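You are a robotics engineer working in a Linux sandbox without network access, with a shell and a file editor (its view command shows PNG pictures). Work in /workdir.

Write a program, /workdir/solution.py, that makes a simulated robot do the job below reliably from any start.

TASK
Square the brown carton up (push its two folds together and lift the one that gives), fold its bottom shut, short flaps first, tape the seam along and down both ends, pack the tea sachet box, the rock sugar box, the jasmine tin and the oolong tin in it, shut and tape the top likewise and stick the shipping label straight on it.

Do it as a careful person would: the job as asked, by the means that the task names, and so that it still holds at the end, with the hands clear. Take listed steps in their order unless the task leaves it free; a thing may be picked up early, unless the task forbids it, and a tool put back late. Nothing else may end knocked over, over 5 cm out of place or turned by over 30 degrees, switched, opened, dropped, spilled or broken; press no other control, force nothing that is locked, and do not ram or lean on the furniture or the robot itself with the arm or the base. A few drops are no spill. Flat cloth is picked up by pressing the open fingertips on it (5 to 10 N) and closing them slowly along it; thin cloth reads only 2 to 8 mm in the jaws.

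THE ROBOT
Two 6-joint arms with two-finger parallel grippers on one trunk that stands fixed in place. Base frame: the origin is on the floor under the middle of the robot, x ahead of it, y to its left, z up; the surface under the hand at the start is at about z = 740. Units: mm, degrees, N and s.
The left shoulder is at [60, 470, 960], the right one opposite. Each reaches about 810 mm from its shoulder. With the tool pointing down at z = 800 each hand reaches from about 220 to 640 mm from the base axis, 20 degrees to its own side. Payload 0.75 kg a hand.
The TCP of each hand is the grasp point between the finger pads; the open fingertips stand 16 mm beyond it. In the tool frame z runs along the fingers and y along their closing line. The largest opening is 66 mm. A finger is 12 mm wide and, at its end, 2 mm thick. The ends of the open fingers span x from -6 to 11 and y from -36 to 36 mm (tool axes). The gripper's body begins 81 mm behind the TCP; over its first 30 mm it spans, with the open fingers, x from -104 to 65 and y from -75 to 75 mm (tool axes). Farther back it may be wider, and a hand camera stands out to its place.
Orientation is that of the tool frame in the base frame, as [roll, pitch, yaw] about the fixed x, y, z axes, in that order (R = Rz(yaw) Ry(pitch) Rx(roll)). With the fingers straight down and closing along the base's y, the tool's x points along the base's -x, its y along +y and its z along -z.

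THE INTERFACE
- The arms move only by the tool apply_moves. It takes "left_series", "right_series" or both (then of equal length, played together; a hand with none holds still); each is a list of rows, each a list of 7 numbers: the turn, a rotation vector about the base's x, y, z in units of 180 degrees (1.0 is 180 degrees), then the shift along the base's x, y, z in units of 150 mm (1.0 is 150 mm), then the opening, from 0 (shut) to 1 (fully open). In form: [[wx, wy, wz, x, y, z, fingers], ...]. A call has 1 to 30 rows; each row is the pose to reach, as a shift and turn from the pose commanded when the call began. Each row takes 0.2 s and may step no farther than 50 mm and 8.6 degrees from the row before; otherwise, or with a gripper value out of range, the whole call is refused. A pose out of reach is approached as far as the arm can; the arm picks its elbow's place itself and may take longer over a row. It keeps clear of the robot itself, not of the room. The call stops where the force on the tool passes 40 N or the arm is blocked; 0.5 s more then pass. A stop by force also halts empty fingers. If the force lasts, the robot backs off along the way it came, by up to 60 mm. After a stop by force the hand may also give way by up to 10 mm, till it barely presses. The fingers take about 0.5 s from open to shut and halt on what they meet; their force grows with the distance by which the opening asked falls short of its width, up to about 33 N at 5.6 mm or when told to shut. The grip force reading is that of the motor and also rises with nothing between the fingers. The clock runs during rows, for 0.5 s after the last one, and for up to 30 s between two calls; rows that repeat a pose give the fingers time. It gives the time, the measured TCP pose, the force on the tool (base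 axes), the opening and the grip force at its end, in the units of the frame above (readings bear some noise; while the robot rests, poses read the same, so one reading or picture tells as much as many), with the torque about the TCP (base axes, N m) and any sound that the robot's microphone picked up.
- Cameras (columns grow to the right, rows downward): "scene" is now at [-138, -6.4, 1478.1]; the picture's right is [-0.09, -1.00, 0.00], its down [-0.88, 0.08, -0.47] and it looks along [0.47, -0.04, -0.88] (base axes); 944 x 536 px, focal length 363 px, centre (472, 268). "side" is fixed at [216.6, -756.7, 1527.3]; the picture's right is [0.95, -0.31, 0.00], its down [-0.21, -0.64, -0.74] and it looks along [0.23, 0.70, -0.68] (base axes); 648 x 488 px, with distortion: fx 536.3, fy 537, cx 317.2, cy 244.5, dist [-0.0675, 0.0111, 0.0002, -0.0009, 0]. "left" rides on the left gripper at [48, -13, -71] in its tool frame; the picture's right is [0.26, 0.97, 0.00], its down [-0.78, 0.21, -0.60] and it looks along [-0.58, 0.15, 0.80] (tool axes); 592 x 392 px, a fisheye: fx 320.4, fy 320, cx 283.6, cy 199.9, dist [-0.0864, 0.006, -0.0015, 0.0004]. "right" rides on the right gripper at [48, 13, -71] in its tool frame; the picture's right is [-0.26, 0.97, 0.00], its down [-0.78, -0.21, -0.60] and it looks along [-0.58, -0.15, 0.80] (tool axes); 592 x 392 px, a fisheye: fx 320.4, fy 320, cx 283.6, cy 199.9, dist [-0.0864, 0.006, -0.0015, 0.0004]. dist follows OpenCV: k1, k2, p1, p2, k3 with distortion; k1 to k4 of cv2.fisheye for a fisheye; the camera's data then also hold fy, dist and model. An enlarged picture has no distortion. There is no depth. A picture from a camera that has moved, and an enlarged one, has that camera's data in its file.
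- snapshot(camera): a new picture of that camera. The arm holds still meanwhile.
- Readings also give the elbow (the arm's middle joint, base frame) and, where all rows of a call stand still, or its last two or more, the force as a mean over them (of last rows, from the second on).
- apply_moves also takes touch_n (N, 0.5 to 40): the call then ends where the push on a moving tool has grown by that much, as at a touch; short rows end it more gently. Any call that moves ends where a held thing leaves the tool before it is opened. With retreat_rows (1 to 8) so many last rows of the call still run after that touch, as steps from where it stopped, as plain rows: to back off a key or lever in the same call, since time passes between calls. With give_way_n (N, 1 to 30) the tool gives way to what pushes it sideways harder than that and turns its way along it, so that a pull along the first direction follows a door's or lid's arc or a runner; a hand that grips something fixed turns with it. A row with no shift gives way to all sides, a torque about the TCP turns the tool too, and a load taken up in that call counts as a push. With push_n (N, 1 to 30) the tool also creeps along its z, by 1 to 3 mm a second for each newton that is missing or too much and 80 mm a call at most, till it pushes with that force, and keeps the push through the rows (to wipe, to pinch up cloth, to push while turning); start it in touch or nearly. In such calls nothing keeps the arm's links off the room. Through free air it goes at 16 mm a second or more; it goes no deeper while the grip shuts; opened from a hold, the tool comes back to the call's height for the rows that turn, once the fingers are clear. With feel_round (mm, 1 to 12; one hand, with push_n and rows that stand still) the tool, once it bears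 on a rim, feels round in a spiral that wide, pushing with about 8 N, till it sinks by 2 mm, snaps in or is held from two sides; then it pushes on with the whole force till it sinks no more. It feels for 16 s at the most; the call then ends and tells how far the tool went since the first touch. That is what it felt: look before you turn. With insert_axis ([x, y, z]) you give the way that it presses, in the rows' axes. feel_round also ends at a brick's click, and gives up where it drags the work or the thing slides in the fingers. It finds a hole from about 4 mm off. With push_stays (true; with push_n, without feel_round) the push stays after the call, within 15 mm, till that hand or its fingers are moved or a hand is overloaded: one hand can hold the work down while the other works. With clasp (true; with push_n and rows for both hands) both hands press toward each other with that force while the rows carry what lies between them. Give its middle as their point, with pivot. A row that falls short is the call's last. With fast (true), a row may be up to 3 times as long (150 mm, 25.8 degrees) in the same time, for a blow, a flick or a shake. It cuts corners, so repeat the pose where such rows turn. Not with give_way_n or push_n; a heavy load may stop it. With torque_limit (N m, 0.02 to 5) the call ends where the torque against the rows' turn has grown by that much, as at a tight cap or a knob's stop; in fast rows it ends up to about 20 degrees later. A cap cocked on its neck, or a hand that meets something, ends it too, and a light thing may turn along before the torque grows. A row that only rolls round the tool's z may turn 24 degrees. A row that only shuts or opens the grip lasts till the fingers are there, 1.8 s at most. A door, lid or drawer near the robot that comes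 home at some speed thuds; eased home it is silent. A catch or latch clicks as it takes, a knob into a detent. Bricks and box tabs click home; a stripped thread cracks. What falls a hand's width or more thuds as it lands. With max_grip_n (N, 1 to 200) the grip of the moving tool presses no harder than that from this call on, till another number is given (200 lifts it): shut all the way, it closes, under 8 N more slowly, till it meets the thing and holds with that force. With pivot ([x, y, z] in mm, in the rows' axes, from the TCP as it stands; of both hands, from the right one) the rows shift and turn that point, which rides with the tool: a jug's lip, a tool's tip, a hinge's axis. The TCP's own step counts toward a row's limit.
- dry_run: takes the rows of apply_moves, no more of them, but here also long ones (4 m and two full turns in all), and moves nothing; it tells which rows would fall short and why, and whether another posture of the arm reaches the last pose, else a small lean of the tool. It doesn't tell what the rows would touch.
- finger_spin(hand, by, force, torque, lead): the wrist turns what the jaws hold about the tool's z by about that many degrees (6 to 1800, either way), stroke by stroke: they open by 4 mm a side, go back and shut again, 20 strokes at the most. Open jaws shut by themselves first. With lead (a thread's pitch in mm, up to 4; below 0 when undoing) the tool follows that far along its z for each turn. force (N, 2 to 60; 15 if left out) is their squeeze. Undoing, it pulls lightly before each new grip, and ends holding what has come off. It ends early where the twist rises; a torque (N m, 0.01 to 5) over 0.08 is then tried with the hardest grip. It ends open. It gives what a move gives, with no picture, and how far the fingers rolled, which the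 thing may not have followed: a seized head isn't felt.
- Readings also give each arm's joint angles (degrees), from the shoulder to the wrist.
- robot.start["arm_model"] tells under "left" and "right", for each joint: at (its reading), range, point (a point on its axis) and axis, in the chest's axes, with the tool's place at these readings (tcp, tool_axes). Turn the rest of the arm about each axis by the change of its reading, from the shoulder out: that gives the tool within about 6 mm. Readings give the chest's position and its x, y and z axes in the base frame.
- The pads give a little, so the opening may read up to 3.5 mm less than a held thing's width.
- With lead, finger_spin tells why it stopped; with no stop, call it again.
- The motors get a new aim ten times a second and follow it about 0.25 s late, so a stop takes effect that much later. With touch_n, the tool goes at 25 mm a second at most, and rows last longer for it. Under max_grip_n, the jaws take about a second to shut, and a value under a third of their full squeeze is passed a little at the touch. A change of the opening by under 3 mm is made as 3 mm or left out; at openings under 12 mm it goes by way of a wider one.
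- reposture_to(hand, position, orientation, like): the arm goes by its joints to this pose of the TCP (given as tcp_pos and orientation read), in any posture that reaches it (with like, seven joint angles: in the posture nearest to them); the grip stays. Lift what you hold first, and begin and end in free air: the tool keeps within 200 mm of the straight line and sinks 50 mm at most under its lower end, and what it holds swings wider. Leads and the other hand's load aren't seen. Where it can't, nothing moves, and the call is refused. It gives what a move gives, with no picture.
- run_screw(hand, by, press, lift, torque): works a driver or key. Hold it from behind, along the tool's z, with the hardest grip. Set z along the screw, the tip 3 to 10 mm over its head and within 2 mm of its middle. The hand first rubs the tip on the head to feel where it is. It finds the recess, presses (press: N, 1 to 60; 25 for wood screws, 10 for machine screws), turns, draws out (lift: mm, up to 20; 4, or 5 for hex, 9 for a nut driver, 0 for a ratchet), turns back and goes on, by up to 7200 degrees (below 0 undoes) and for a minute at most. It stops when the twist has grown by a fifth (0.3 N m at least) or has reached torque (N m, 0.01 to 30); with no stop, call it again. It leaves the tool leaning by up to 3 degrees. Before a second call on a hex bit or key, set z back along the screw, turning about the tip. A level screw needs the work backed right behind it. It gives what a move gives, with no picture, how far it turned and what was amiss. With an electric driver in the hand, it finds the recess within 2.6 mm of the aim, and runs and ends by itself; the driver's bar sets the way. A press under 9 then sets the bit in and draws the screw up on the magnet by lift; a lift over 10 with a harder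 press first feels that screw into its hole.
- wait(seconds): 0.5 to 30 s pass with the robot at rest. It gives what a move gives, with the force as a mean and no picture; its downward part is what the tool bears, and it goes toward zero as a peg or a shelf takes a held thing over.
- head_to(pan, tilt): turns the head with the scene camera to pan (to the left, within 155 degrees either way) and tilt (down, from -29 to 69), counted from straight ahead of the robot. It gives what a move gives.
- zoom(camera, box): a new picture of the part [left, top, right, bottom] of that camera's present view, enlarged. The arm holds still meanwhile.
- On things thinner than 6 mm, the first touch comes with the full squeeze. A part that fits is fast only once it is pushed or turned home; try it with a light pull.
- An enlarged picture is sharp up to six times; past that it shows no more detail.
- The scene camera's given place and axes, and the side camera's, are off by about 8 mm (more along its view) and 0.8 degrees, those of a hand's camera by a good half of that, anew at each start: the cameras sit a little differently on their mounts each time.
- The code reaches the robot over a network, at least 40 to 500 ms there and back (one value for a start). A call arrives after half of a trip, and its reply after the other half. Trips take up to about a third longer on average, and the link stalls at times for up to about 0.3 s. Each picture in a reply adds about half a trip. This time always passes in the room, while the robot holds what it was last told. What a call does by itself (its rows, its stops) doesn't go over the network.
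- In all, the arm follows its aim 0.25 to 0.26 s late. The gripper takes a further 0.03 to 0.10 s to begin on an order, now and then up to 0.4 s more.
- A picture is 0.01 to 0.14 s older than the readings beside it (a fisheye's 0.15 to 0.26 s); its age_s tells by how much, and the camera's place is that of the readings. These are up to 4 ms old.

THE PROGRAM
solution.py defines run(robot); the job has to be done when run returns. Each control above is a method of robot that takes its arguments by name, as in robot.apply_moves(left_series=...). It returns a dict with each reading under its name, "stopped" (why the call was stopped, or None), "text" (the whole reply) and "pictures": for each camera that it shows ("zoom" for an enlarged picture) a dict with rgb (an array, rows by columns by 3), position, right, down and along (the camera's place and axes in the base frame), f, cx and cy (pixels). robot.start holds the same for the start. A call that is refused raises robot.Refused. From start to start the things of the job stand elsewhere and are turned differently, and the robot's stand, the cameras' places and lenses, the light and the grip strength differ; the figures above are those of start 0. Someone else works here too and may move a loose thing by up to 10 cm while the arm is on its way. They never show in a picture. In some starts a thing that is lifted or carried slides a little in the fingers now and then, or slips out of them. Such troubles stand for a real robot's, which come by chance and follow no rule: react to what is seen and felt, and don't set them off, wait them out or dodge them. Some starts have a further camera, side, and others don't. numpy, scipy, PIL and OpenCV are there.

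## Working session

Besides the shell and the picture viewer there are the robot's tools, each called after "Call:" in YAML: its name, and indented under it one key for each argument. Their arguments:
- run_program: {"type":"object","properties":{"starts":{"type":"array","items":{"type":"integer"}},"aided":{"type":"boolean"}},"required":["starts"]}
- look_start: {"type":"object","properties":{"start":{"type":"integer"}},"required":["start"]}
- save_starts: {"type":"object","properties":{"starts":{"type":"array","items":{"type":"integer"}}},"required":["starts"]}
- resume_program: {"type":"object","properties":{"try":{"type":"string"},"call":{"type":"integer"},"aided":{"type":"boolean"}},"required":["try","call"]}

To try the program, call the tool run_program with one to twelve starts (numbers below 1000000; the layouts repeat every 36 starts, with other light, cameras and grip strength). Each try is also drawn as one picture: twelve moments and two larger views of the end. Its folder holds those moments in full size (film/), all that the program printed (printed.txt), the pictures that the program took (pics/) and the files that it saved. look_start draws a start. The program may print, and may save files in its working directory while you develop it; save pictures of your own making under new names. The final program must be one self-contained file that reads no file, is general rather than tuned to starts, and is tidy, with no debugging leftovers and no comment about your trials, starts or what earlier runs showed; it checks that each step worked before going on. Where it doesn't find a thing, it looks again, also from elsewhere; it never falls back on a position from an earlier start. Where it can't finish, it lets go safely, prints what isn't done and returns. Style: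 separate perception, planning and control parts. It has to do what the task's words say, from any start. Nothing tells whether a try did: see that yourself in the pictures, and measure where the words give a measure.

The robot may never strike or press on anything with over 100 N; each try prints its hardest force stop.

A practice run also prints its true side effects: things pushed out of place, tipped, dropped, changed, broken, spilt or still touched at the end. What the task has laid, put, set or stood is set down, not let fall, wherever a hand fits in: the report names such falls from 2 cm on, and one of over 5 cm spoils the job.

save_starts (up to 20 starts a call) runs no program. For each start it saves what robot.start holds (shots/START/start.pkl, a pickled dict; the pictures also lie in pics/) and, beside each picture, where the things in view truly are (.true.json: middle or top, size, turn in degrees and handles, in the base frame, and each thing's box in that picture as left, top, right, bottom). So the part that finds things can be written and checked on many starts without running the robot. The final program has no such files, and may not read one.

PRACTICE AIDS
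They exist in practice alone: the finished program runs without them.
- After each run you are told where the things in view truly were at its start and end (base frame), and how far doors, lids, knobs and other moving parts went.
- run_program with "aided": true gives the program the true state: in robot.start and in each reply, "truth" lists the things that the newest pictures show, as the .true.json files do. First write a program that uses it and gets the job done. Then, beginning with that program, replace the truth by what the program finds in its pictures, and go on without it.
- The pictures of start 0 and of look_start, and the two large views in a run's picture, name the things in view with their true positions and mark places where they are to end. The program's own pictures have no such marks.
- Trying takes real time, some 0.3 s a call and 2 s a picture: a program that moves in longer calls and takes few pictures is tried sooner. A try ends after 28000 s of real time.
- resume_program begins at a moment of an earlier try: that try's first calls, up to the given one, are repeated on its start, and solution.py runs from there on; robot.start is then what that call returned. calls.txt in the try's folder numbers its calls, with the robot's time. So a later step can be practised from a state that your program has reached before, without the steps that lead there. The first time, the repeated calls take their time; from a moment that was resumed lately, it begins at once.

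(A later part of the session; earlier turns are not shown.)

```bash
cd /workdir && sed -n 1,300p src/i_job.py
```

```text
# ======================================================================================
# The job: its steps
# ======================================================================================

WORK_PLACES = (345, 365, 325, 385, 310), (-20, 0, -40, 20, -60, 45, -85), (142, 135, 150, 125)
SETTING = 3  # seconds for which a crease is held bent, so that it springs back less
SQUARING_PLACES = (375, 395, 360), (0, -20, 20, 45, 70), (0, -10, 10, -20)
LABEL_PLACES = (345, 365, 325), (-20, 0, -40, 20), (135, 147, 120, 105)
FLIP_PLACES = (340, 320, 360, 300), (-20, 0, 20, 45), (90, 80, 100)


class Job(Crew):
    """Each step first looks at how things stand, so that it can be tried again; it raises Trouble if it fails."""

    def __init__(self, robot):
        super().__init__(robot)
        self.held = {}  # for each hand that carries something, its name and how it lies in the tool
        self.packed = []
        self.crowding = 0  # how far the goods may lie in the way, where the table is small

    def steps(self):
        return [('look the table over', self.survey), ('clear the goods out of the way', self.clear_table),
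                ('square the carton up', self.square_up), ('stand it bottom up', self.stand_up),
                ('fold its bottom shut', self.shut_bottom), ('tape the bottom', self.tape),
                ('turn the carton upright', self.turn_over), ('open its top wide', self.splay),
                ('pack the goods', self.pack), ('shut the top', self.shut_top), ('tape the top', self.tape),
                ('stick the label on', self.label), ('take the hands away', self.park)]

    def persist(self, step, tries=4):
        for left in reversed(range(tries)):
            try:
                return step()
            except Trouble:
                self.withdraw()
                if not left:
                    raise

    def withdraw(self):
        """Frees the hands after a mishap; only the tape gun and the label stay in theirs."""
        for hand in HANDS:
            name, filled = self.held.get(hand, [None])[0], self.motion[hand].opening > 10
            if name in GOODS and filled:
                self.motion.feel(hand, -Z, 250, step=6)
            if name != LABEL and not (name == GUN and filled):
                self.held.pop(hand, None)
                self.loads.pop(hand, None)
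                self.back_off(hand)

    def take(self, hand, name, held, balls):
        self.held[hand], self.loads[hand] = (name, held), balls

    def release(self, hand, opening):
        self.motion.grip(hand, opening, max_grip_n=200)
        self.held.pop(hand, None)
        self.loads.pop(hand, None)

    def check_width(self, hand, width, what, within=6):
        if abs(self.motion[hand].opening - width) > within:
            raise Trouble(f'the {hand} hand does not hold the {what}')

    def check_arrival(self, *hands, within=10):
        if any(np.linalg.norm(self.motion[hand].miss()) > within for hand in hands):
            raise Trouble('a hand was held back')

    # ---- The goods

    def unpacked(self):
        return [name for name in GOODS if name not in self.packed]

    def pick_up(self, hand, name, held):
        grasp = holding(self.world[name], held, FULL_OPENING)
        self.motion.go(hand, raised(grasp, 45))
        self.motion.settle(hand)
        self.motion.go(hand, grasp, step=10, free=False)
        self.check_arrival(hand)
        self.motion.grip(hand, 0, max_grip_n=12)
        self.check_width(hand, width_in(held), name)
        self.take(hand, name, held, cover([held]))
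        self.motion.shift(hand, Z * 62, step=15)

    def put_down(self, hand, goal):
        name, held = self.held[hand]
        self.motion.go(hand, raised(goal, 48))
        self.motion.go(hand, goal, step=8, free=False)
        self.check_width(hand, width_in(held), name)
        self.world[name] = Pose(self.motion[hand].p, goal.R).place(held)
        self.release(hand, min(width_in(held) + 9, FULL_OPENING))
        self.motion.shift(hand, Z * 52, step=15)

    def stow(self, name):
        hand, held, target = self.approach(name, partial(removals, self.world, name, self.crowding),
                                           lambda option: [carrying(option[0], self.world[name], *option[1:])])
        self.pick_up(hand, name, held)
        end = raised(holding(target, held), 2)
        self.motion.go(hand, raised(end, 60), step=18)
        self.put_down(hand, end)
        self.world[name] = target

    def drag(self, ways):
        """Sets the fingertips on what lies under them, and draws that along."""
        motion, pressed = self.motion, {}
        for hand, (_, first, *others), *_ in ways:
            motion.go(hand, raised(first, 14))
            if not motion.feel(hand, -Z, 24, point=HEEL):
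                raise Trouble('there is nothing under the fingers')
            level = (motion[hand].at(HEEL) - first.p - first.R @ HEEL)[2]
            pressed[hand] = [raised(goal, level)._replace(force=-Z * 6) for goal in (first, *others)]
            motion.go(hand, pressed[hand][0], free=False)
        motion.move(pressed, step=10, turn=3, free=False)
        motion.move({hand: [motion.shifted(hand, Z * up, force=NO_FORCE) for up in (0, 50)] for hand in pressed}, step=15)

    def pull(self, name):
        shift, lean = self.approach(name, partial(pulls, self.world, name), lambda pull: [pulling(self.world[name], *pull)])
        self.drag([pulling(self.world[name], shift, lean)])
        self.world[name] = self.world[name]._replace(p=self.world[name].p + shift)

    def clear_table(self):
        """Brings the goods that are still to be packed to where they are handy but not in the way."""
        for _ in range(14):
            for name in self.take_stock(GUN, FEEDER, *self.unpacked()):
                self.locate(name)
            self.packed += [name for name in self.unpacked() if self.world.in_box(self.world[name].p)]
            astray = [name for name in self.unpacked() if not is_stowed(self.world[name], self.crowding, 12)]
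            if not astray:
                return
            astray.sort(key=lambda name: -self.world[name].p[1])
            if name := next((name for name in astray if any(removals(self.world, name, self.crowding))), None):
                self.stow(name)
            elif name := next((name for name in astray if any(pulls(self.world, name))), None):
                self.pull(name)
            else:
                self.crowding = min(self.crowding + 20, 60)
        raise Trouble('the goods are still in the way')

    # ---- Erecting the carton

    def square_up(self):
        self.clear_table()
        if is_flat(self.inspect(loose=20)):
            self.bring_carton(squaring_ways, SQUARING_PLACES)
        if self.world[CARTON].opened < 78:
            self.approach(CARTON, lambda: [None], lambda _: each_hand(beside_folds(self.world[CARTON], 14, 60)))
            tube = self.world[CARTON]
            self.raise_fold(tube, *(self.push_folds(tube) if is_flat(tube) else self.meet_folds(tube)))
            if self.inspect(tube._replace(opened=85), loose=20).opened < 78:
                raise Trouble('the carton sprang back')

    def push_folds(self, tube):
        """Pushes the folds together till the right one can be lifted. Returns the foot and the hinge for raising it."""
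        motion, left = self.motion, tube.left
        motion.together(beside_folds(tube, 14, 15))
        table = {}
        for hand in HANDS:
            motion.feel(hand, -Z, 25)
            table[hand] = motion[hand].at(TOE)[2]
        tips = tube.folds()

        def pushing(force, gap=0, up=0):
            return {hand: at_fold(hand, tube, tips[hand] + left * OUTWARD[hand] * gap + Z * up,
                                  -left * OUTWARD[hand] * force - Z * 4 * (hand == LEFT and not up)) for hand in HANDS}

        for height in (6.5, 7.5, 5.5, 6.5, 8.5, 4.5):
            tips = {hand: at_height(tips[hand], table[hand] + height * (hand == RIGHT)) for hand in HANDS}
            motion.together(pushing(0, 10, 12))
            motion.together(pushing(0, 10), step=4, free=False)
            motion.together(pushing(0, -6), step=4, free=False)
            tips = {hand: tip + left * (left @ (motion[hand].at(TOE) - tip)) for hand, tip in tips.items()}
            for force in (10, 20, 28):
                motion.together(pushing(force), free=False)
            hinge = tips[RIGHT] + left * 150
            motion.go(RIGHT, on_arc(tube, hinge, 16, left * 26), step=6, free=False)
            if (motion[LEFT].at(TOE) - motion[RIGHT].at(TOE)) @ left > 335:
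                return motion[LEFT].at(TOE), hinge
            motion.go(RIGHT, on_arc(tube, hinge, 16), step=8, free=False)
            motion.together(pushing(0, 12, 20))
        raise Trouble('the folds do not give')

    def meet_folds(self, tube):
        self.motion.together(beside_folds(tube, 14, 10))
        self.motion.together(beside_folds(tube, 2, 6), step=6, free=False)
        return tube.at(112, 6), tube.at(-112, 8)

    def raise_fold(self, tube, foot, hinge):
        """Raises the right fold, and bends the walls on so far that they spring back to square."""
        motion, left = self.motion, tube.left
        motion.together(*[raising_fold(tube, foot, hinge, angle) for angle in (24, 32, 45, 58, 70, 80) if angle > tube.opened],
                        step=8, free=False)
        motion.go(RIGHT, on_arc(tube, hinge, 90, left * 2 - Z * 11), step=8, free=False)
        motion.go(LEFT, motion.shifted(LEFT, left * 50 + Z * 5, force=NO_FORCE), step=6)
        motion.shift(LEFT, Z * 150 + left * 20)
        motion.go(RIGHT, *[on_arc(tube, hinge, angle, (left * cos(angle) - Z * sin(angle)) * 7 - Z * 4)
                           for angle in (105, 120, 133, 142)], step=8, free=False)
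        motion.rest(SETTING)
        motion.go(RIGHT, *[on_arc(tube, hinge, angle, up=(142 - angle) * 0.15) for angle in (130, 115, 100, 85)], step=8, free=False)
        motion.shift(RIGHT, Z * 60)

    def stand_up(self):
        if isinstance(self.inspect(), Box):
            return
        self.square_up()
        ends = places(Box(0, 0, 90), (290, 310, 275), (0, -20, 20, 40), (90,))
        box = self.approach(CARTON, lambda: ends, lambda box: standing_ways(self.world[CARTON], box))
        motion, tube = self.motion, self.world[CARTON]
        poses = standing_up(tube, box)
        try:
            motion.together(pinching_ends(poses[0], 50, 68, 8))
            motion.together(pinching_ends(poses[0], 50), step=12, free=False)
            motion.together(*[pinching_ends(poses[0], opening) for opening in (12, 0, 0)], free=False)
            for hand in HANDS:
                self.check_width(hand, BOARD, 'flap', 3)
            motion.together(*[pinching_ends(pose, 0) for pose in poses[1:]], step=16, turn=4.5, free=False)
            motion.together(*[pinching_ends(poses[-1], opening) for opening in (15, 40, 40)], free=False)
            motion.together(pinching_ends(poses[-1], 40, up=48), step=14)
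        except Trouble:
            self.withdraw()
        if not isinstance(self.inspect(box, tube), Box):
            raise Trouble('the carton does not stand')

    # ---- Moving the carton

    def bring_carton(self, ways_at, spots):
        """Brings the carton to where the ways that are to follow have room, unless they have it already."""
        blocks, carton = self.world.blocks(CARTON, *self.packed), self.world[CARTON]
        spots = places(carton, *spots)
        if any(stands_at(carton, spot, 25) for spot in spots) and rate_all(ways_at(carton), blocks) > 0.8:
            return
        place = choose(spots, ways_at, blocks, 0.85)
        room = rate_all(ways_at(place), blocks)
        for share in (0.7, 0.7, 0.6, 0.45, 0.3, 0.15, 0):
            carton = self.world[CARTON]
            if stands_at(carton, place, 45) and rate_all(ways_at(carton), blocks) > share * room:
                return
            mover = self.drag_flat if is_flat(carton) else self.slide_box if min(carton.flaps[2:]) > 30 else self.lead_box
            self.inspect(mover(place), loose=0.1 if is_flat(carton) else 5)
        raise Trouble('the carton does not come along')

    def drag_flat(self, place):
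        end, ways = self.approach(CARTON, lambda: itertools.islice(drags(self.world[CARTON], place, self.world.blocks()), 1),
                                  lambda option: option[1])
        self.drag(ways)
        return end

    def lead_box(self, place):
        """Leads the open carton by a flap, best by a short one, as that squares it further."""
        def way(option):
            hand, grip = option
            stations = shifts(self.world[CARTON], place)
            return Way(hand, [grip(stations[0], 40, 75), *[grip(box, 40) for box in stations], grip(stations[-1], 30, 65)])

        grips = [(RIGHT, steadying)] if self.world[CARTON].near < -25 else [
            (HANDS[flap % 2], partial(pinching_flap, flap, sign))
            for flap in (1, 0, 3, 2) for sign in (1, -1) if abs(self.world[CARTON].flaps[flap]) < 25]
        hand, goals, *_ = way(self.approach(CARTON, lambda: grips, lambda option: [way(option)], *self.packed))
        self.pinch(hand, *goals[:2])
        self.motion.go(hand, *[raised(goal, 3)._replace(opening=0) for goal in goals[1:-1]], goals[-2]._replace(opening=0),
                       step=12, turn=4, free=False)
        self.motion.grip(hand, 30)
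        self.motion.go(hand, goals[-1], step=12)
        return place

    def pinch(self, hand, before, at):
        self.motion.go(hand, before)
        self.motion.go(hand, at, step=12, free=False)
        self.check_arrival(hand)
        self.motion.go(hand, *[at._replace(opening=opening) for opening in (12, 0, 0)], free=False, max_grip_n=200)
        self.check_width(hand, BOARD, 'flap', 3)

    def slide_box(self, place):
        """Slides the shut carton between both hands."""
        self.approach(CARTON, lambda: [None], lambda _: sliding_ways(self.world[CARTON], place), *self.packed)
        motion, stations = self.motion, shifts(self.world[CARTON], place)
        motion.together(clasping(stations[0], 14, up=55))
        motion.together(clasping(stations[0], 14), step=14, free=False)
        self.check_arrival(*HANDS)
        motion.together(clasping(stations[0]), clasping(stations[0], 0, 6), step=5, free=False)
        motion.together(*[clasping(box, 0, 6, 4) for box in stations], clasping(place, 0, 6), step=14, turn=4, free=False)
        motion.together(clasping(place), clasping(place, 25), clasping(place, 30, up=70), step=10)
        return place

    def turn_over(self):
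        self.clear_table()
        if self.inspect().rim == UPRIGHT:
            return
        spots = (340, 320, 300, 280), (-20, 0, 20, 45, 70), (90, 78, 66)
        end = choose(places(self.world[CARTON], *spots), lambda end: flipping_ways(end._replace(x=340, y=0), end),
                     self.world.blocks(CARTON), 0.85)
        self.bring_carton(lambda box: flipping_ways(box, end), FLIP_PLACES)
        self.approach(CARTON, lambda: [None], lambda _: flipping_ways(self.world[CARTON], end))
        motion, start = self.motion, self.world[CARTON]
        try:
            motion.together(flipping(start, 90, 25, up=20), flipping(start, 90, 20))
            motion.settle(*HANDS)
            motion.together(flipping(start, 90), flipping(start, 90, 0, 8), step=5, free=False)
            motion.together(*turning_over(start, end, 8), flipping(end, -90, 0, 8), step=14, turn=5, free=False)
            motion.together(flipping(end, -90), flipping(end, -90, 25), step=6)
            motion.together(flipping(end, -90, 60, up=150))
        except Trouble:
            self.withdraw()
```

```bash
cd /workdir && sed -n 300,621p src/i_job.py
```

```text
            self.withdraw()
        box = self.inspect(end.folded(0, 0, 0, 0)._replace(rim=UPRIGHT))
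        if tape_shown(*self.close_pictures(CARTON), box._replace(rim=ON_FLAPS), 0):
            self.inspect(start._replace(x=box.x, y=box.y, yaw=box.yaw))
            raise Trouble('the carton was not turned over')

    # ---- The flaps

    def fold_short_flaps(self, rest):
        self.approach(CARTON, lambda: [None], lambda _: short_flap_ways(self.world[CARTON]), *self.packed)
        motion, box = self.motion, self.world[CARTON]
        motion.together(*[at_short_flap(box, *station) for station in SHORT_START])
        deep = SHORT_OVERBEND if box.rim == ON_FLAPS else ()
        motion.together(*[at_short_flap(box, *station) for station in (*SHORT_FOLD, *deep)], step=8, free=False)
        motion.rest(SETTING)
        motion.together(*[at_short_flap(box, *station) for station in SHORT_LEAVE], step=12)
        box = self.inspect(box._replace(left=rest, right=rest), loose=(20, 20, 5, 5))
        if min(box.left, box.right) < rest - 25:
            raise Trouble('a short flap is not folded in')

    def shut_bottom(self):
        self.inspect(loose=15)
        self.bring_carton(lambda box: taping_ways(box) + short_flap_ways(box) + long_flap_ways(box), WORK_PLACES)
        self.fold_short_flaps(88)
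        self.approach(CARTON, lambda: [None], lambda _: long_flap_ways(self.world[CARTON]))
        motion, box = self.motion, self.world[CARTON]
        motion.together(at_long_flaps(box, 0, 25))
        for angle in (15, 30, 45, 60, 75, 90, 100):
            motion.together(at_long_flaps(box, angle), step=8, free=False)
            self.check_arrival(*HANDS, within=18)
        motion.rest(SETTING)
        motion.together(*[at_long_flaps(box, *station) for station in LEAVING_FLAP], step=10)
        self.check_long_flaps(box, 53)

    def check_long_flaps(self, box, rest):
        box = self.inspect(box.folded(88, 88, rest, rest), loose=(1, 1, 20, 20))
        if min(box.far, box.near) < 33:
            raise Trouble('a long flap is not folded in')

    def splay(self):
        """Bends the long flaps outward, so that a hand fits between them."""
        self.inspect(loose=15)
        self.bring_carton(splaying_ways, ((335, 350, 320), (10, -10, 30), (140, 132, 148)))
        self.approach(CARTON, lambda: [None], lambda _: splaying_ways(self.world[CARTON]))
        box = self.world[CARTON]
        ways = {way.hand: way.goals for way in splaying_ways(box)}
        self.motion.move({hand: goals[:2] for hand, goals in ways.items()}, step=12)
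        self.motion.move({hand: goals[2:] for hand, goals in ways.items()}, step=9)
        box = self.inspect(box._replace(far=-48, near=-48), loose=(5, 5, 20, 20))
        if max(box.far, box.near) > -35:
            raise Trouble('a long flap is not bent out')

    def pack(self):
        self.inspect()
        self.clear_table()
        self.bring_carton(packing_ways, ((335, 350, 320), (35, 20, 50), (140, 132, 148)))
        self.approach(CARTON, lambda: [None], lambda _: packing_ways(self.world[CARTON])[:1], *self.packed)
        self.pinch(RIGHT, steadying(self.world[CARTON], 50, 76), steadying(self.world[CARTON], 50))
        self.loads[RIGHT] = NO_BALLS
        self.locate(CARTON, loose=3)
        for name in self.unpacked():
            self.put_in(name, BERTHS[name])
        self.release(RIGHT, 40)
        self.motion.go(RIGHT, backed(self.motion[RIGHT].goal, 70), step=14)

    def put_in(self, name, berth):
        motion, box = self.motion, self.world[CARTON]
        held = self.approach(name, lambda: grasps(self.world[name], [berth.lean]),
                             lambda held: [picking(LEFT, self.world[name], held)._replace(bend=1)])
        self.pick_up(LEFT, name, held)
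        goals = setting_in(box, held, berth)
        self.begin([Way(LEFT, goals, bend=1)], CARTON, *GOODS)
        motion.go(LEFT, goals[1], step=18)
        motion.settle(LEFT)
        self.put_down(LEFT, goals[-1])
        self.packed.append(name)
        if berth.shoved:
            motion.go(LEFT, *shoving(box, berth.shoved), step=9, free=False)
            self.world[name] = self.world[name]._replace(p=at_height(box.at(np.sign(berth.shoved) * 82), self.world[name].p[2]))
        motion.go(LEFT, goals[1]._replace(opening=None), goals[0]._replace(opening=None), step=18)

    def shut_top(self):
        """The short flaps spring up, so the right hand's rail holds them down till the far long flap is over them."""
        self.inspect(loose=15)
        self.bring_carton(lambda box: shutting_ways(box) + short_flap_ways(box), WORK_PLACES)
        self.fold_short_flaps(58)
        self.approach(CARTON, lambda: [None], lambda _: shutting_ways(self.world[CARTON]), *self.packed)
        motion, box = self.motion, self.world[CARTON]
        motion.go(LEFT, far_flap(box, box.far, 32))
        motion.go(RIGHT, railing(box, 105))
        motion.settle(RIGHT)
        motion.go(RIGHT, railing(box, 50), railing(box, 25, 3), railing(box, 15, 5), railing(box, 4, 7), step=8, free=False)
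        motion.go(LEFT, *[far_flap(box, angle) for angle in np.linspace(box.far, 50, 5)], step=10, free=False)
        self.check_arrival(LEFT, within=18)
        motion.go(RIGHT, railing(box, 15, back=5), railing(box, 50, back=35), railing(box, 80, back=110), step=10)
        motion.go(LEFT, far_flap(box, 70), far_flap(box, 90, force=10), step=10, free=False)
        self.check_arrival(LEFT, within=18)
        self.world[CARTON] = box.folded(88, 88, 90, box.near)
        self.begin(shutting_ways(box)[2:], CARTON, *self.packed)
        motion.go(RIGHT, near_flap(box, box.near, 35))
        motion.go(RIGHT, *[near_flap(box, angle) for angle in np.linspace(box.near, 70, 6)], near_flap(box, 90, force=10),
                  step=10, free=False)
        self.check_arrival(RIGHT, within=18)
        motion.together(*[{LEFT: far_flap(box, *station), RIGHT: near_flap(box, *station)} for station in LEAVING_FLAP], step=10)
        self.check_long_flaps(box, 47)

    # ---- The tape

    def take_gun(self):
        options = list(itertools.product((10, 16, 6), (-45, -25, -65)))
        option = self.approach(GUN, lambda: options, lambda option: [fetching(self.world[GUN], *option)])
        motion, goals = self.motion, fetching(self.world[GUN], *option).goals
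        for goal in goals[1:3]:
            motion.go(RIGHT, goal, step=12)
            motion.settle(RIGHT)
        self.check_arrival(RIGHT)
        motion.go(RIGHT, *[goals[2]._replace(opening=opening) for opening in (25, 0, 0)], free=False, max_grip_n=200)
        self.check_width(RIGHT, 22, GUN, 4)
        self.take(RIGHT, GUN, GUN_HELD, gun_balls(GUN_HELD))
        motion.go(RIGHT, *goals[3:], step=15, free=False)

    def gauge_gun(self):
        """Looks how the gun lies in the hand, as it can slide and turn there."""
        arm, held = self.motion[RIGHT], self.held[RIGHT][1]
        self.check_width(RIGHT, 22, GUN, 5)
        tool = Pose(arm.p, arm.R)
        pictures = self.sight.pictures(tool.at(*held.p), 190, [RIGHT])
        held = find_gun_in_hand(pictures, tool, held, self.world.blocks(GUN)) or held
        self.take(RIGHT, GUN, held, gun_balls(held))
        return held

    def roll(self, box, stations, normal, force, sunk=0):
        """Runs the roller along a face and presses on it, making up for the tape's drag and the grip's give."""
        arm = self.motion[RIGHT]
        for station in stations:
            goal = rolling(box, self.held[RIGHT][1], *station)
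            for _ in range(3):
                self.motion.go(RIGHT, goal._replace(p=goal.p - normal * sunk, force=-normal * force),
                               step=6, turn=3.5, free=False)
                miss = arm.miss(goal.point)
                sunk = np.clip(sunk + 0.7 * miss @ normal, -8, 18)
                arm.steer(0.7 * (miss - normal * (miss @ normal)))
                if np.linalg.norm(miss) < 7:
                    break
            if np.linalg.norm(miss - normal * (miss @ normal)) > 12:
                raise Trouble('the tape gun is held back')
        return sunk

    def swing_gun(self, box, stations, trim=None):
        """Takes the roller through the air; of what was steered since the trim was taken, only the sideways part stays."""
        arm = self.motion[RIGHT]
        if trim is not None:
            arm.steer(trim - arm.trim[0] + box.across * ((arm.trim[0] - trim) @ box.across))
        self.motion.go(RIGHT, *[rolling(box, self.held[RIGHT][1], *station) for station in stations],
                       step=8, turn=4, free=False)

    def tape(self):
        motion = self.motion
        self.inspect(loose=(1, 1, 15, 15))
        if RIGHT not in self.held:
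            self.bring_carton(taping_ways, WORK_PLACES)
            self.take_gun()
        held = self.gauge_gun()
        self.approach(CARTON, lambda: [None], lambda _: taping_ways(self.world[CARTON], held), GUN, *self.packed)
        box = self.world[CARTON]
        motion.go(LEFT, astride(box, 75))
        motion.settle(LEFT)
        self.loads[LEFT] = NO_BALLS
        motion.go(LEFT, *[astride(box, *station) for station in ((45,), (32, 64, 5), (15, 56, 12), (0, 52, 12))], step=8, free=False)
        self.check_arrival(LEFT, within=12)
        self.world[CARTON] = box.folded(90, 90, 90, 90)
        box = self.locate(CARTON)
        self.run_tape(box)
        motion.go(LEFT, motion.shifted(LEFT, Z * 70, force=NO_FORCE), step=10)
        del self.loads[LEFT]
        self.begin([Way(RIGHT, [rolling(box, self.held[RIGHT][1], -250, 110, 100)], bend=-1)], GUN)
        self.lay_gun_down()
        self.check_tape()

    def check_tape(self):
        box = self.inspect(loose=(1, 1, 15, 15))
        near, = self.close_pictures(CARTON)
        if min(box.far, box.near) < 80 or not tape_shown(near, box, 0):
            raise Trouble('the tape does not hold the seam')
        options = itertools.product((35, 50), (0, 25, -25, 45), (0, 90, -90, 180))
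        option = choose(options, lambda option: [Way(RIGHT, [viewing_end(box, *option)] * 2)], self.world.blocks())
        self.begin([Way(RIGHT, [viewing_end(box, *option)] * 2)])
        far = self.sight.picture(self.sight.shot(RIGHT))
        if not (tape_shown(near, box, 1) and tape_shown(far, box, -1)):
            raise Trouble('the tape does not run down both ends')

    def run_tape(self, box):
        """Up one end, along the seam and down the other end, where the tape is cut."""
        motion = self.motion
        motion.go(RIGHT, *[rolling(box, self.held[RIGHT][1], *station) for station in BEFORE_END[:2]])
        self.gauge_gun()
        motion.go(RIGHT, rolling(box, self.held[RIGHT][1], *BEFORE_END[2]))
        motion.settle(RIGHT, within=2)
        trim = motion[RIGHT].trim[0]
        self.start_tape(box)
        self.swing_gun(box, OVER_EDGE, trim)
        self.gauge_gun()
        sunk = self.roll(box, FIRST_HALF, Z, 7)
        motion.go(LEFT, motion.shifted(LEFT, Z * 45, force=NO_FORCE), step=10)
        motion.go(LEFT, motion.shifted(LEFT, box.across * 110 + Z * 10), beside_tape(box, 40))
        motion.go(LEFT, beside_tape(box, 2), beside_tape(box, 0, 12), step=8, free=False)
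        self.roll(box, SECOND_HALF, Z, 7, sunk)
        self.swing_gun(box, OFF_EDGE, trim)
        self.roll(box, OFF_EDGE[-1:], NO_FORCE, 0)
        sunk = self.roll(box, down_end(box), box.along, 6)
        motion.sounds.clear()
        for cut in CUTS:
            sunk = self.roll(box, [cut], box.along, 4, sunk)
            if 'snap' in motion.sounds:
                break
        self.swing_gun(box, AFTER_END[:1], trim)
        motion.go(RIGHT, *[rolling(box, self.held[RIGHT][1], *station) for station in AFTER_END[1:]])

    def start_tape(self, box):
        """Rolls up the first end, harder each time, till the tape is heard to come off its roll."""
        for force in (4, 5.5, 7):
            self.motion.sounds.clear()
            self.roll(box, UP_END, -box.along, force)
            if 'rip' in self.motion.sounds:
                return
            self.swing_gun(box, [(-138, -10, BEFORE_END[2][2]), BEFORE_END[2]])
        raise Trouble('the tape does not stick')

    def lay_gun_down(self):
        motion, place, held = self.motion, self.world[GUN], self.gauge_gun()

        def way(option):
            turn, lean, spin = option
            goals = raising(place._replace(R=rot(Z, turn) @ place.R), held, lean, spin, 0)[::-1]
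            return Way(RIGHT, goals + [raised(goals[-1], 75)._replace(opening=50)], gun_balls(held), -1)

        options = itertools.product((0, 8, -8), (16, 10), (-45, -25, -65))
        goals = way(option := choose(options, lambda option: [way(option)], self.world.blocks(GUN))).goals
        self.begin([way(option)], GUN)
        motion.settle(RIGHT)
        motion.go(RIGHT, *goals[1:-1], step=15, free=False)
        motion.grip(RIGHT, 30)
        self.release(RIGHT, 50)
        motion.go(RIGHT, goals[-1], step=20)
        self.locate(GUN, [RIGHT])

    # ---- The label

    def label(self):
        motion, box = self.motion, self.inspect(loose=0.1)
        if RIGHT in self.held or not self.label_shown(box):
            if RIGHT not in self.held:
                self.take_label()
            self.lay_label()
            box = self.world[CARTON]
        else:
            self.begin([dabbing_way(box)], CARTON, *self.packed)
            self.dab(box, (40, 0), (0, 0))
        self.dab(box, *DABS)
        motion.go(LEFT, motion.shifted(LEFT, Z * 80, force=NO_FORCE))
        box = self.inspect(loose=0.1)
        label = self.label_shown(box)
        if not label or abs(wrap(heading(label.R[:, 0]) - box.yaw)) > 6:
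            raise Trouble('the label does not lie straight on the carton')

    def label_shown(self, box):
        return find_label(self.close_pictures(CARTON), label_on(box), 0.1)

    def take_label(self):
        best = choose(LABEL_GRIPS, lambda grip: [peeling_way(self.world[FEEDER], grip)], self.world.blocks(FEEDER, CARTON))
        self.bring_carton(lambda box: [laying_way(box, best), dabbing_way(box)], LABEL_PLACES)
        grip = self.approach(FEEDER, lambda: LABEL_GRIPS, lambda grip: [
            peeling_way(self.world[FEEDER], grip), laying_way(self.world[CARTON], grip)], CARTON, *self.packed)
        motion, at = self.motion, partial(at_feeder, self.world[FEEDER], grip)
        motion.go(RIGHT, at(-25, 3, 30))
        motion.settle(RIGHT)
        motion.go(RIGHT, at(17, -3, 30), step=10)
        motion.settle(RIGHT)
        motion.go(RIGHT, *[at(17, -3, opening) for opening in (12, 0, 0)], free=False, max_grip_n=200)
        self.take(RIGHT, LABEL, grip, vec((0, 0, 45, 45), (0, 0, 80, 45)))
        motion.go(RIGHT, at(10, 15, 0), at(0, 60, 0), at(-20, 130, 0), step=8, free=False)

    def lay_label(self):
        """Lets the label's free end down first; the left hand holds that while the right one lets go."""
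        motion, grip = self.motion, self.held[RIGHT][1]
        self.approach(CARTON, lambda: [None], lambda _: [laying_way(self.world[CARTON], grip)], *self.packed)
        box = self.world[CARTON]
        motion.go(RIGHT, laying(box, grip, *LAYING[0]))
        motion.settle(RIGHT)
        wanted = label_on(box, *LAYING[0], 35)
        found = find_label(self.close_pictures(CARTON), wanted, 8)
        self.held.pop(RIGHT)
        self.loads[RIGHT] = NO_BALLS
        if found is None:
            raise Trouble('the label is not in the hand')
        aim = offset_against(box, wanted, found)
        motion.go(RIGHT, laying(aim, grip, *LAYING[0]), step=6)
        motion.go(RIGHT, *[laying(aim, grip, *station) for station in LAYING[1:]], step=6, free=False)
        self.begin([dabbing_way(box)], CARTON, *self.packed)
        self.dab(box, (40, 0), (0, 0))
        self.release(RIGHT, 10)
        motion.go(RIGHT, *[laying(aim, grip, *station, 10) for station in LEAVING_LABEL], step=8, free=False)
        self.park(RIGHT)

    def dab(self, box, *spots):
        """Presses on these spots of the label in turn, as wiping would push the carton along."""
        for spot in spots:
            lifted = raised(self.motion[LEFT].goal, 14)._replace(force=NO_FORCE)
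            self.motion.go(LEFT, lifted, dabbing(box, *spot, 14))
            self.motion.go(LEFT, dabbing(box, *spot, 2), dabbing(box, *spot, 0, 6), step=6, free=False)


def run(robot):
    job = Job(robot)
    steps = job.steps()
    for index, (_, step) in enumerate(steps):
        try:
            job.persist(step)
        except Trouble as trouble:
            print(f'Stopped, as {trouble}. Not done: ' + '; '.join(name for name, _ in steps[index:]))
            return
    print('The carton is packed, taped and labelled.')
```

```bash
cd /workdir && cat src/b_control.py src/h_crew.py
```

```text
# ======================================================================================
# Control
# ======================================================================================

FRICTION_LAG = np.array([0.18, 0.22, 0.13, 0.18, 0.25, 0.23])  # degrees that an unloaded joint trails by
STIFFNESS = np.array([2.7, 2.6, 3.0, 1.27, 1.3, 0.6])         # N m per degree
JOINT_ROWS = np.array([0.3, 0.3, 0.25, 0.12, 0.17, 0.15])      # rows that a free move takes for each degree
STRAIGHT_WRIST = 14                                            # with less bend, a pose hardly fixes the posture
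NO_FORCE = np.zeros(3)

# A tool pose, the opening in mm, and a force for the tool to exert at a point given in its own axes.
Goal = namedtuple('Goal', 'p R opening force point', defaults=(None, NO_FORCE, TIP))


class Unreachable(Trouble):
    """An arm has no posture or no free way for a goal."""


class Stopped(Trouble):
    """The robot ended a move early."""


def joint_lead(hand, q, play, force, point):
    """How far the joints' aim must lead q to make up for friction and sag and to exert the force."""
    points, axes, p, R = arm_chain(hand, q)
    out = np.cross(axes[1], Z)
    upper, fore = (points[2] - points[1]) @ out / 300, (points[3] - points[2]) @ out / 300
    droop = axes @ np.cross(R[:, 2], -Z)
    sag = vec(0, upper + 0.7 * fore + 0.15 * droop[1], 0.45 * fore + 0.1 * droop[2], 0.45 * droop[3],
              0.25 * droop[4], 0)
    torque = np.sum(axes * np.cross(p + R @ point - points, force), axis=1) / 1000
    flex = torque / STIFFNESS
    return (FRICTION_LAG + 0.72 * np.abs(sag - 0.3 * flex)) * play - 1.05 * sag + flex


def between(a, b, share):
    R = turned_by(turn_of(b.R @ a.R.T) * share) @ a.R
    mix = [u + (v - u) * share for u, v in ((a.p, b.p), (a.opening, b.opening), (a.force, b.force))]
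    return Goal(mix[0], R, mix[1], mix[2], b.point)


def cut(last, ways, step, turn):
    """Cuts the hands' ways, which are played together and follow on from their last goals, into short steps."""
    fine = {hand: [] for hand in ways}
    for goals in zip(*ways.values()):
        goals = {hand: goal if goal.opening is not None else goal._replace(opening=last[hand].opening)
                 for hand, goal in zip(ways, goals)}
        count = max(max(np.linalg.norm(goal.p - last[hand].p) / step,
                        np.linalg.norm(turn_of(goal.R @ last[hand].R.T)) / turn,
                        np.linalg.norm(goal.force - last[hand].force) / 5, 1) for hand, goal in goals.items())
        count = int(np.ceil(count - 1e-6))
        for hand, goal in goals.items():
            fine[hand] += [between(last[hand], goal, (k + 1) / count) for k in range(count)]
        last = goals
    return fine


class Arm:
    """What is wanted of one arm, what it was told, and what it reads."""

    def __init__(self, hand, reply):
        self.hand = hand
        self.offsets = np.zeros(6)
        self.read(reply)
        self.goal = Goal(self.p, self.R, self.opening)
        self.trim = np.zeros(3), np.eye(3)
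        self.plan_q, self.play = self.q, np.zeros(6)
        self.sent = self.aim(self.goal, self.q, self.play)

    def read(self, reply):
        self.told = (vec(*reply[self.hand + '_tcp_pos']),
                     Rotation.from_euler('xyz', reply[self.hand + '_orientation'], degrees=True).as_matrix())
        rough = np.delete(reply[self.hand + '_joint angles'], 2)
        exact = next_posture(self.hand, *self.told, rough, jump=3)
        self.q = (rough if exact is None else exact) + self.offsets
        self.p, self.R = arm_chain(self.hand, self.q)[2:]
        self.force = vec(*reply[self.hand + '_contact_force'])
        self.opening = float(reply[self.hand + '_gripper_width'])

    def calibrate(self, offsets):
        """From now on, poses are those that the arm truly has if its joints are that far beyond their readings."""
        change, self.offsets = offsets - self.offsets, offsets.copy()
        self.q, self.plan_q = self.q + change, self.plan_q + change
        self.p, self.R = arm_chain(self.hand, self.q)[2:]
        p, R = arm_chain(self.hand, self.plan_q)[2:]
        self.goal = self.goal._replace(p=p, R=R)

    def at(self, point):
        return self.p + self.R @ point

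    def goal_at(self, q):
        return Goal(*arm_chain(self.hand, q)[2:], self.goal.opening)

    def miss(self, point=TIP):
        """From where a point of the tool is to where it is wanted."""
        return self.goal.p + self.goal.R @ point - self.at(point)

    def aim(self, goal, q, play):
        p, R = arm_chain(self.hand, q - self.offsets + joint_lead(self.hand, q, play, goal.force, goal.point))[2:]
        return p + self.trim[0], R @ self.trim[1]

    def plan(self, goals):
        """For each goal of a finely cut way: the goal, its posture, the joints' play and the pose to ask for."""
        q, play, rows = self.plan_q, self.play, []
        for goal in goals:
            new = next_posture(self.hand, goal.p, goal.R, q)
            if new is None:
                raise Unreachable(f'the {self.hand} arm cannot reach {np.round(goal.p)}')
            q, play = new, np.clip(play + (new - q) / 0.1, -1, 1)
            rows.append((goal, q, play, self.aim(goal, q, play)))
        return rows

    def learn(self):
        """In free air, what the tool misses its goal by is added to all further aims."""
        self.trim = self.trim[0] + self.goal.p - self.p, self.trim[1] @ self.R.T @ self.goal.R
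        self.plan_q = self.q

    def steer(self, by):
        self.trim = self.trim[0] + by, self.trim[1]

    def stay(self):
        """Takes the place where the tool stands for its goal."""
        self.goal = self.goal._replace(p=self.p, R=self.R, force=NO_FORCE)
        self.plan_q = self.q


class Motion:
    """Moves the arms along straight ways, making up for their soft joints."""

    def __init__(self, robot):
        self.robot = robot
        self.arms = {hand: Arm(hand, robot.start) for hand in HANDS}
        self.sounds = []

    def __getitem__(self, hand):
        return self.arms[hand]

    def call(self, name, **arguments):
        try:
            reply = getattr(self.robot, name)(**arguments)
        except self.robot.Refused as refusal:
            raise Unreachable(f'the robot refused a call: {refusal}') from refusal
        for line in reply['text'].splitlines():
            if line.startswith('heard:'):
                self.sounds += line[len('heard:'):].replace(',', ' ').split()
        if 'left_tcp_pos' in reply:
            for arm in self.arms.values():
                arm.read(reply)
        return reply

    def rest(self, seconds):
        self.call('wait', seconds=seconds)

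    def cut(self, ways, step, turn):
        """The ways in short steps, shorter still where the wrist's joints turn fast."""
        ahead = list(zip(*cut({hand: self[hand].goal for hand in ways}, ways, step, turn).values()))
        done, now = [[self[hand].goal for hand in ways]], [self[hand].plan_q for hand in ways]
        while ahead:
            then = [next_posture(hand, goal.p, goal.R, q, jump=16) for hand, goal, q in zip(ways, ahead[0], now)]
            stuck = [k for k, q in enumerate(then) if q is None]
            if not stuck:
                done.append(ahead.pop(0))
                now = then
                continue
            a, b = done[-1][stuck[0]], ahead[0][stuck[0]]
            if np.linalg.norm(b.p - a.p) / 4 + np.linalg.norm(turn_of(b.R @ a.R.T)) < 0.3:
                raise Unreachable(f'the {list(ways)[stuck[0]]} arm cannot reach {np.round(b.p)}')
            ahead.insert(0, [between(u, v, 0.5) for u, v in zip(done[-1], ahead[0])])
        return dict(zip(ways, zip(*done[1:])))

    def reaches(self, ways):
        try:
            for hand, goals in self.cut(ways, 28, 5.5).items():
                self[hand].plan(goals)
        except Unreachable:
            return False
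        return True

    def move(self, ways, step=28, turn=5.5, free=True, **options):
        """Plays the hands' lists of goals; free says that they end in free air, where a miss can be learned from."""
        plans = {hand: self[hand].plan(goals) for hand, goals in self.cut(ways, step, turn).items()}
        count = len(next(iter(plans.values())))
        for first in range(0, count, 24):
            part = {hand: rows[first:first + 24] for hand, rows in plans.items()}
            reply = self.call('apply_moves', **self.series(part), **options)
            for hand, rows in part.items():
                arm = self[hand]
                arm.goal, arm.plan_q, arm.play, arm.sent = rows[-1]
            if reply['stopped']:
                if 'now the measured one' in reply['stopped']:
                    for arm in self.arms.values():
                        arm.stay()
                        arm.sent = arm.told
                raise Stopped(reply['stopped'])
        if free:
            for hand in ways:
                self[hand].learn()

    def series(self, part):
        """The rows for apply_moves; an overlong step is halved for all hands."""
        rows = {}
        for hand, plan in part.items():
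            p0, R0 = self[hand].sent
            rows[hand] = np.array([[0] * 6 + [self[hand].goal.opening]]
                                  + [[*turn_of(R @ R0.T), *(p - p0), goal.opening] for goal, _, _, (p, R) in plan])
        steps = np.max([np.maximum(np.linalg.norm(np.diff(r[:, :3], axis=0), axis=1) / 8.3,
                                   np.linalg.norm(np.diff(r[:, 3:6], axis=0), axis=1) / 48) for r in rows.values()], 0)
        times = np.concatenate([k + np.arange(1, int(s) + 2) / (int(s) + 1) for k, s in enumerate(steps)])
        scale = [180] * 3 + [150] * 3 + [FULL_OPENING]
        series = {}
        for hand, r in rows.items():
            r = np.column_stack([np.interp(times, np.arange(len(r)), column) for column in r.T]) / scale
            r[:, 6] = np.clip(r[:, 6], 0, 1)
            series[hand + '_series'] = r.tolist()
        return series

    def follow(self, hand, path, pace=1.0):
        """Moves a hand through these postures, joint by joint."""
        arm, goals = self[hand], []
        for start, end in zip(path, path[1:]):
            count = int(np.abs(end - start) @ JOINT_ROWS / pace) + 1
            steps = list(np.linspace(start, end, count + 1)[1:])
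            if start[4] * end[4] < 0:
                goals += [arm.goal_at(q) for q in steps if q[4] * np.sign(start[4]) > STRAIGHT_WRIST]
                if goals:
                    self.move({hand: goals}, 48, 8, free=False)
                goals, steps = [], [q for q in steps[:-1] if q[4] * np.sign(end[4]) > STRAIGHT_WRIST] + [end]
                self.reposture(hand, steps[0])
            goals += [arm.goal_at(q) for q in steps]
        self.move({hand: goals}, 48, 8)

    def reposture(self, hand, q):
        """Brings an arm into a posture by its joints, as is needed to pass the straight wrist."""
        arm = self[hand]
        arm.trim, arm.play = (np.zeros(3), np.eye(3)), np.zeros(6)
        p, R = arm.aim(arm.goal_at(q), q, arm.play)
        self.call('reposture_to', hand=hand, position=p.tolist(), like=np.insert(q - arm.offsets, 2, 0).tolist(),
                  orientation=Rotation.from_matrix(R).as_euler('xyz', degrees=True).tolist())
        arm.goal, arm.plan_q, arm.sent = arm.goal_at(q), q, (p, R)

    def go(self, hand, *goals, **options):
        self.move({hand: list(goals)}, **options)

    def together(self, *pairs, **options):
        """Moves both hands through pairs of goals."""
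        self.move({hand: [pair[hand] for pair in pairs] for hand in HANDS}, **options)

    def shifted(self, hand, by, **changes):
        goal = self[hand].goal
        return goal._replace(p=goal.p + by, **changes)

    def shift(self, hand, by, **options):
        self.go(hand, self.shifted(hand, by), **options)

    def settle(self, *hands, within=1.2):
        """Brings hands in free air closer to their goals."""
        for _ in range(2):
            off = [hand for hand in hands if np.linalg.norm(self[hand].miss()) > within]
            if off:
                self.move({hand: [self[hand].goal] for hand in off})

    def grip(self, hand, opening, **options):
        self.go(hand, *[self[hand].goal._replace(opening=opening)] * 2, free=False, **options)

    def feel(self, hand, direction, reach, lag=2.5, step=3.0, point=TIP):
        """Goes on in short steps till the tool is held back by lag. Says whether it was."""
        start = self[hand].miss(point) @ direction
        for _ in range(int(np.ceil(reach / step))):
            self.shift(hand, direction * step, free=False)
            if self[hand].miss(point) @ direction - max(min(start, 1.0), -1.0) > lag:
                return True
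        return False


# ======================================================================================
# The job: finding things and getting to them
# ======================================================================================

SURVEY = vec((10, -25, 130, 0, 35, -15), (65, -20, 130, -15, 30, -5), (30, -5, 115, -30, 30, -100),
             (60, 5, 80, -55, 75, -110), (70, 10, 125, -80, 50, 120), (55, 22, 105, -90, 45, 125),
             (45, 0, 105, 30, 25, 125), (20, -15, 120, 85, 35, 125))
TABLE_PARTS = (vec(450, 300, 760), 230), (vec(480, -430, 760), 230), (vec(370, -40, 760), 220)
UNSEEN = {'table things': block((150, -700, 700), (800, 700, 830)), LEAFLET: block((520, -400, 700), (900, 400, 1010))}


class Crew:
    """The arms and the cameras, with what is known of the things on the table."""

    def __init__(self, robot):
        self.motion = Motion(robot)
        self.sight = Sight(self.motion)
        self.world = World(UNSEEN)
        self.loads = {}  # for each hand that is at work, the balls of what it carries

    def free_hands(self):
        return [hand for hand in HANDS if hand not in self.loads]

    def space(self, hand):
        other = self.motion[OTHER[hand]]
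        return Space(hand, [TABLE_TOP, *self.world.blocks()],
                     arm_balls(other.hand, other.q, other.opening, self.loads.get(other.hand, NO_BALLS)),
                     self.loads.get(hand, NO_BALLS))

    def travel(self, hand, q):
        arm = self.motion[hand]
        if np.abs(arm.plan_q - q).max() > 0.5:
            self.motion.follow(hand, self.space(hand).route(arm.plan_q, q, arm.goal.opening), 0.6 if hand in self.loads else 1)

    def park(self, *hands):
        for hand in hands or self.free_hands():
            self.travel(hand, PARKED)

    def begin(self, ways, *without):
        """Brings each hand to the start of its first way, in a posture from which it can follow that."""
        firsts = {way.hand: way for way in ways[::-1]}
        for hand, way in sorted(firsts.items()):
            q = rate(way, self.world.blocks(*without))[1]
            if q is None:
                raise Unreachable(f'there is no room for the {hand} arm')
            self.travel(hand, q)
            self.motion.go(hand, way.goals[0])
        return list(firsts)

    def calibrate(self):
        """Looks at the table from many sides, and learns from that how the joints and cameras truly sit."""
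        calibration = self.sight.calibration
        self.motion.call('head_to', pan=0, tilt=52)
        self.park()
        calibration.add(self.sight.shot())
        for part in ((vec(680, 0, 850), 200), *TABLE_PARTS):
            calibration.add(self.sight.enlarged(*part))
        for postures in (SURVEY, SURVEY + vec(-6, -5, 4, 10, 6, 20)):
            for hand in HANDS:
                for q in postures:
                    self.travel(hand, q)
                    calibration.add(self.sight.shot(hand))
                self.park(hand)
            if calibration.solve() < 2:
                break
        else:
            raise Trouble('the cameras could not be calibrated')
        for hand in HANDS:
            self.motion[hand].calibrate(calibration.offsets(hand))
        self.sight.balance()

    def survey(self):
        self.calibrate()
        self.world.table = find_table(self.sight.picture(self.sight.overview))
        self.world[LEAFLET] = find_leaflet(self.sight.calibration.cloud()) or UNSEEN[LEAFLET]
        unseen = self.world.pop('table things')
        missed = self.take_stock(GUN, FEEDER, CARTON, *GOODS)
        self.world['table things'] = unseen
        for name in missed:
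            self.locate(name)
        del self.world['table things']

    def wide_pictures(self):
        return [self.sight.picture(self.sight.enlarged(*part)) for part in TABLE_PARTS]

    def take_stock(self, *names):
        """Looks where these things are now. Returns the names of those that weren't seen."""
        self.park()
        pictures = self.wide_pictures()
        return [name for name in names if not self.note(name, pictures)]

    def note(self, name, pictures, loose=0.1):
        found = self.world.seek(name, pictures, loose)
        if found is not None:
            self.world[name] = found
        return found is not None

    def close_pictures(self, name, hands=()):
        corners = self.world.corners(name)
        return self.sight.pictures(corners.mean(axis=0), np.ptp(corners, axis=0).max() / 2 + 60, hands)

    def looks_for(self, name, hands):
        """Pictures of where a thing was, then of the whole table, then from the hands at other places."""
        if name in self.world:
            yield self.close_pictures(name, hands)
        self.park()
        wide = self.wide_pictures()
        yield wide
        for hand in self.free_hands():
            for q in SURVEY[::2]:
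                if self.space(hand).clearance(q, FULL_OPENING) > MARGIN:
                    self.travel(hand, q)
                    yield [self.sight.picture(self.sight.shot(hand)), *wide]
            self.park(hand)

    def locate(self, name, hands=(), loose=0.1):
        if not any(self.note(name, pictures, loose) for pictures in self.looks_for(name, hands)):
            raise Trouble(f'the {name} is not to be found')
        return self.world[name]

    def inspect(self, *guesses, loose=5):
        """Takes the free hands away and looks at the carton, which may be in the state of any of the guesses."""
        self.world[CARTON] = guesses[0] if guesses else self.world[CARTON]
        self.park()
        if len(guesses) > 1:
            pictures = self.close_pictures(CARTON)
            found = [World({**self.world, CARTON: guess}, self.world.table).seek(CARTON, pictures, loose)
                     for guess in guesses]
            self.world[CARTON] = max(filter(None, found), default=guesses[0],
                                     key=lambda carton: merit(agreement(carton.blocks(), pictures)))
        return self.locate(CARTON, loose=loose)

    def approach(self, name, options, ways_for, *without):
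        """Brings the hands to the start of the best option's ways, and makes sure that the thing is still there."""
        for _ in range(3):
            option = choose(options(), ways_for, self.world.blocks(name, *without))
            hands = self.begin(ways_for(option), name, *without)
            before = self.world.corners(name)
            self.locate(name, hands)
            if np.abs(self.world.corners(name) - before).max() < 20 and all(
                    np.linalg.norm(self.motion[way.hand].goal.p - way.goals[0].p) < 40 for way in ways_for(option)[:len(hands)]):
                return option
        raise Trouble(f'the {name} does not stay in its place')

    def back_off(self, hand):
        """Opens a hand a little and takes it away from what it touches, by the freest of a few short ways."""
        arm = self.motion[hand]
        arm.stay()
        self.motion.grip(hand, min(arm.opening + 14, FULL_OPENING), max_grip_n=200)
        space = self.space(hand)
        ends = [arm.goal._replace(p=arm.goal.p + unit(way) * reach)
                for reach in (90, 45) for way in (-arm.R[:, 2], Z - arm.R[:, 2], Z)]
        ends = [(goal, arm.plan(self.motion.cut({hand: [goal]}, 28, 5)[hand])[-1][1])
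                for goal in ends if self.motion.reaches({hand: [goal]})]
        if ends:
            self.motion.go(hand, max(ends, key=lambda end: min(space.clearance(end[1], arm.opening), MARGIN))[0], step=12)
```

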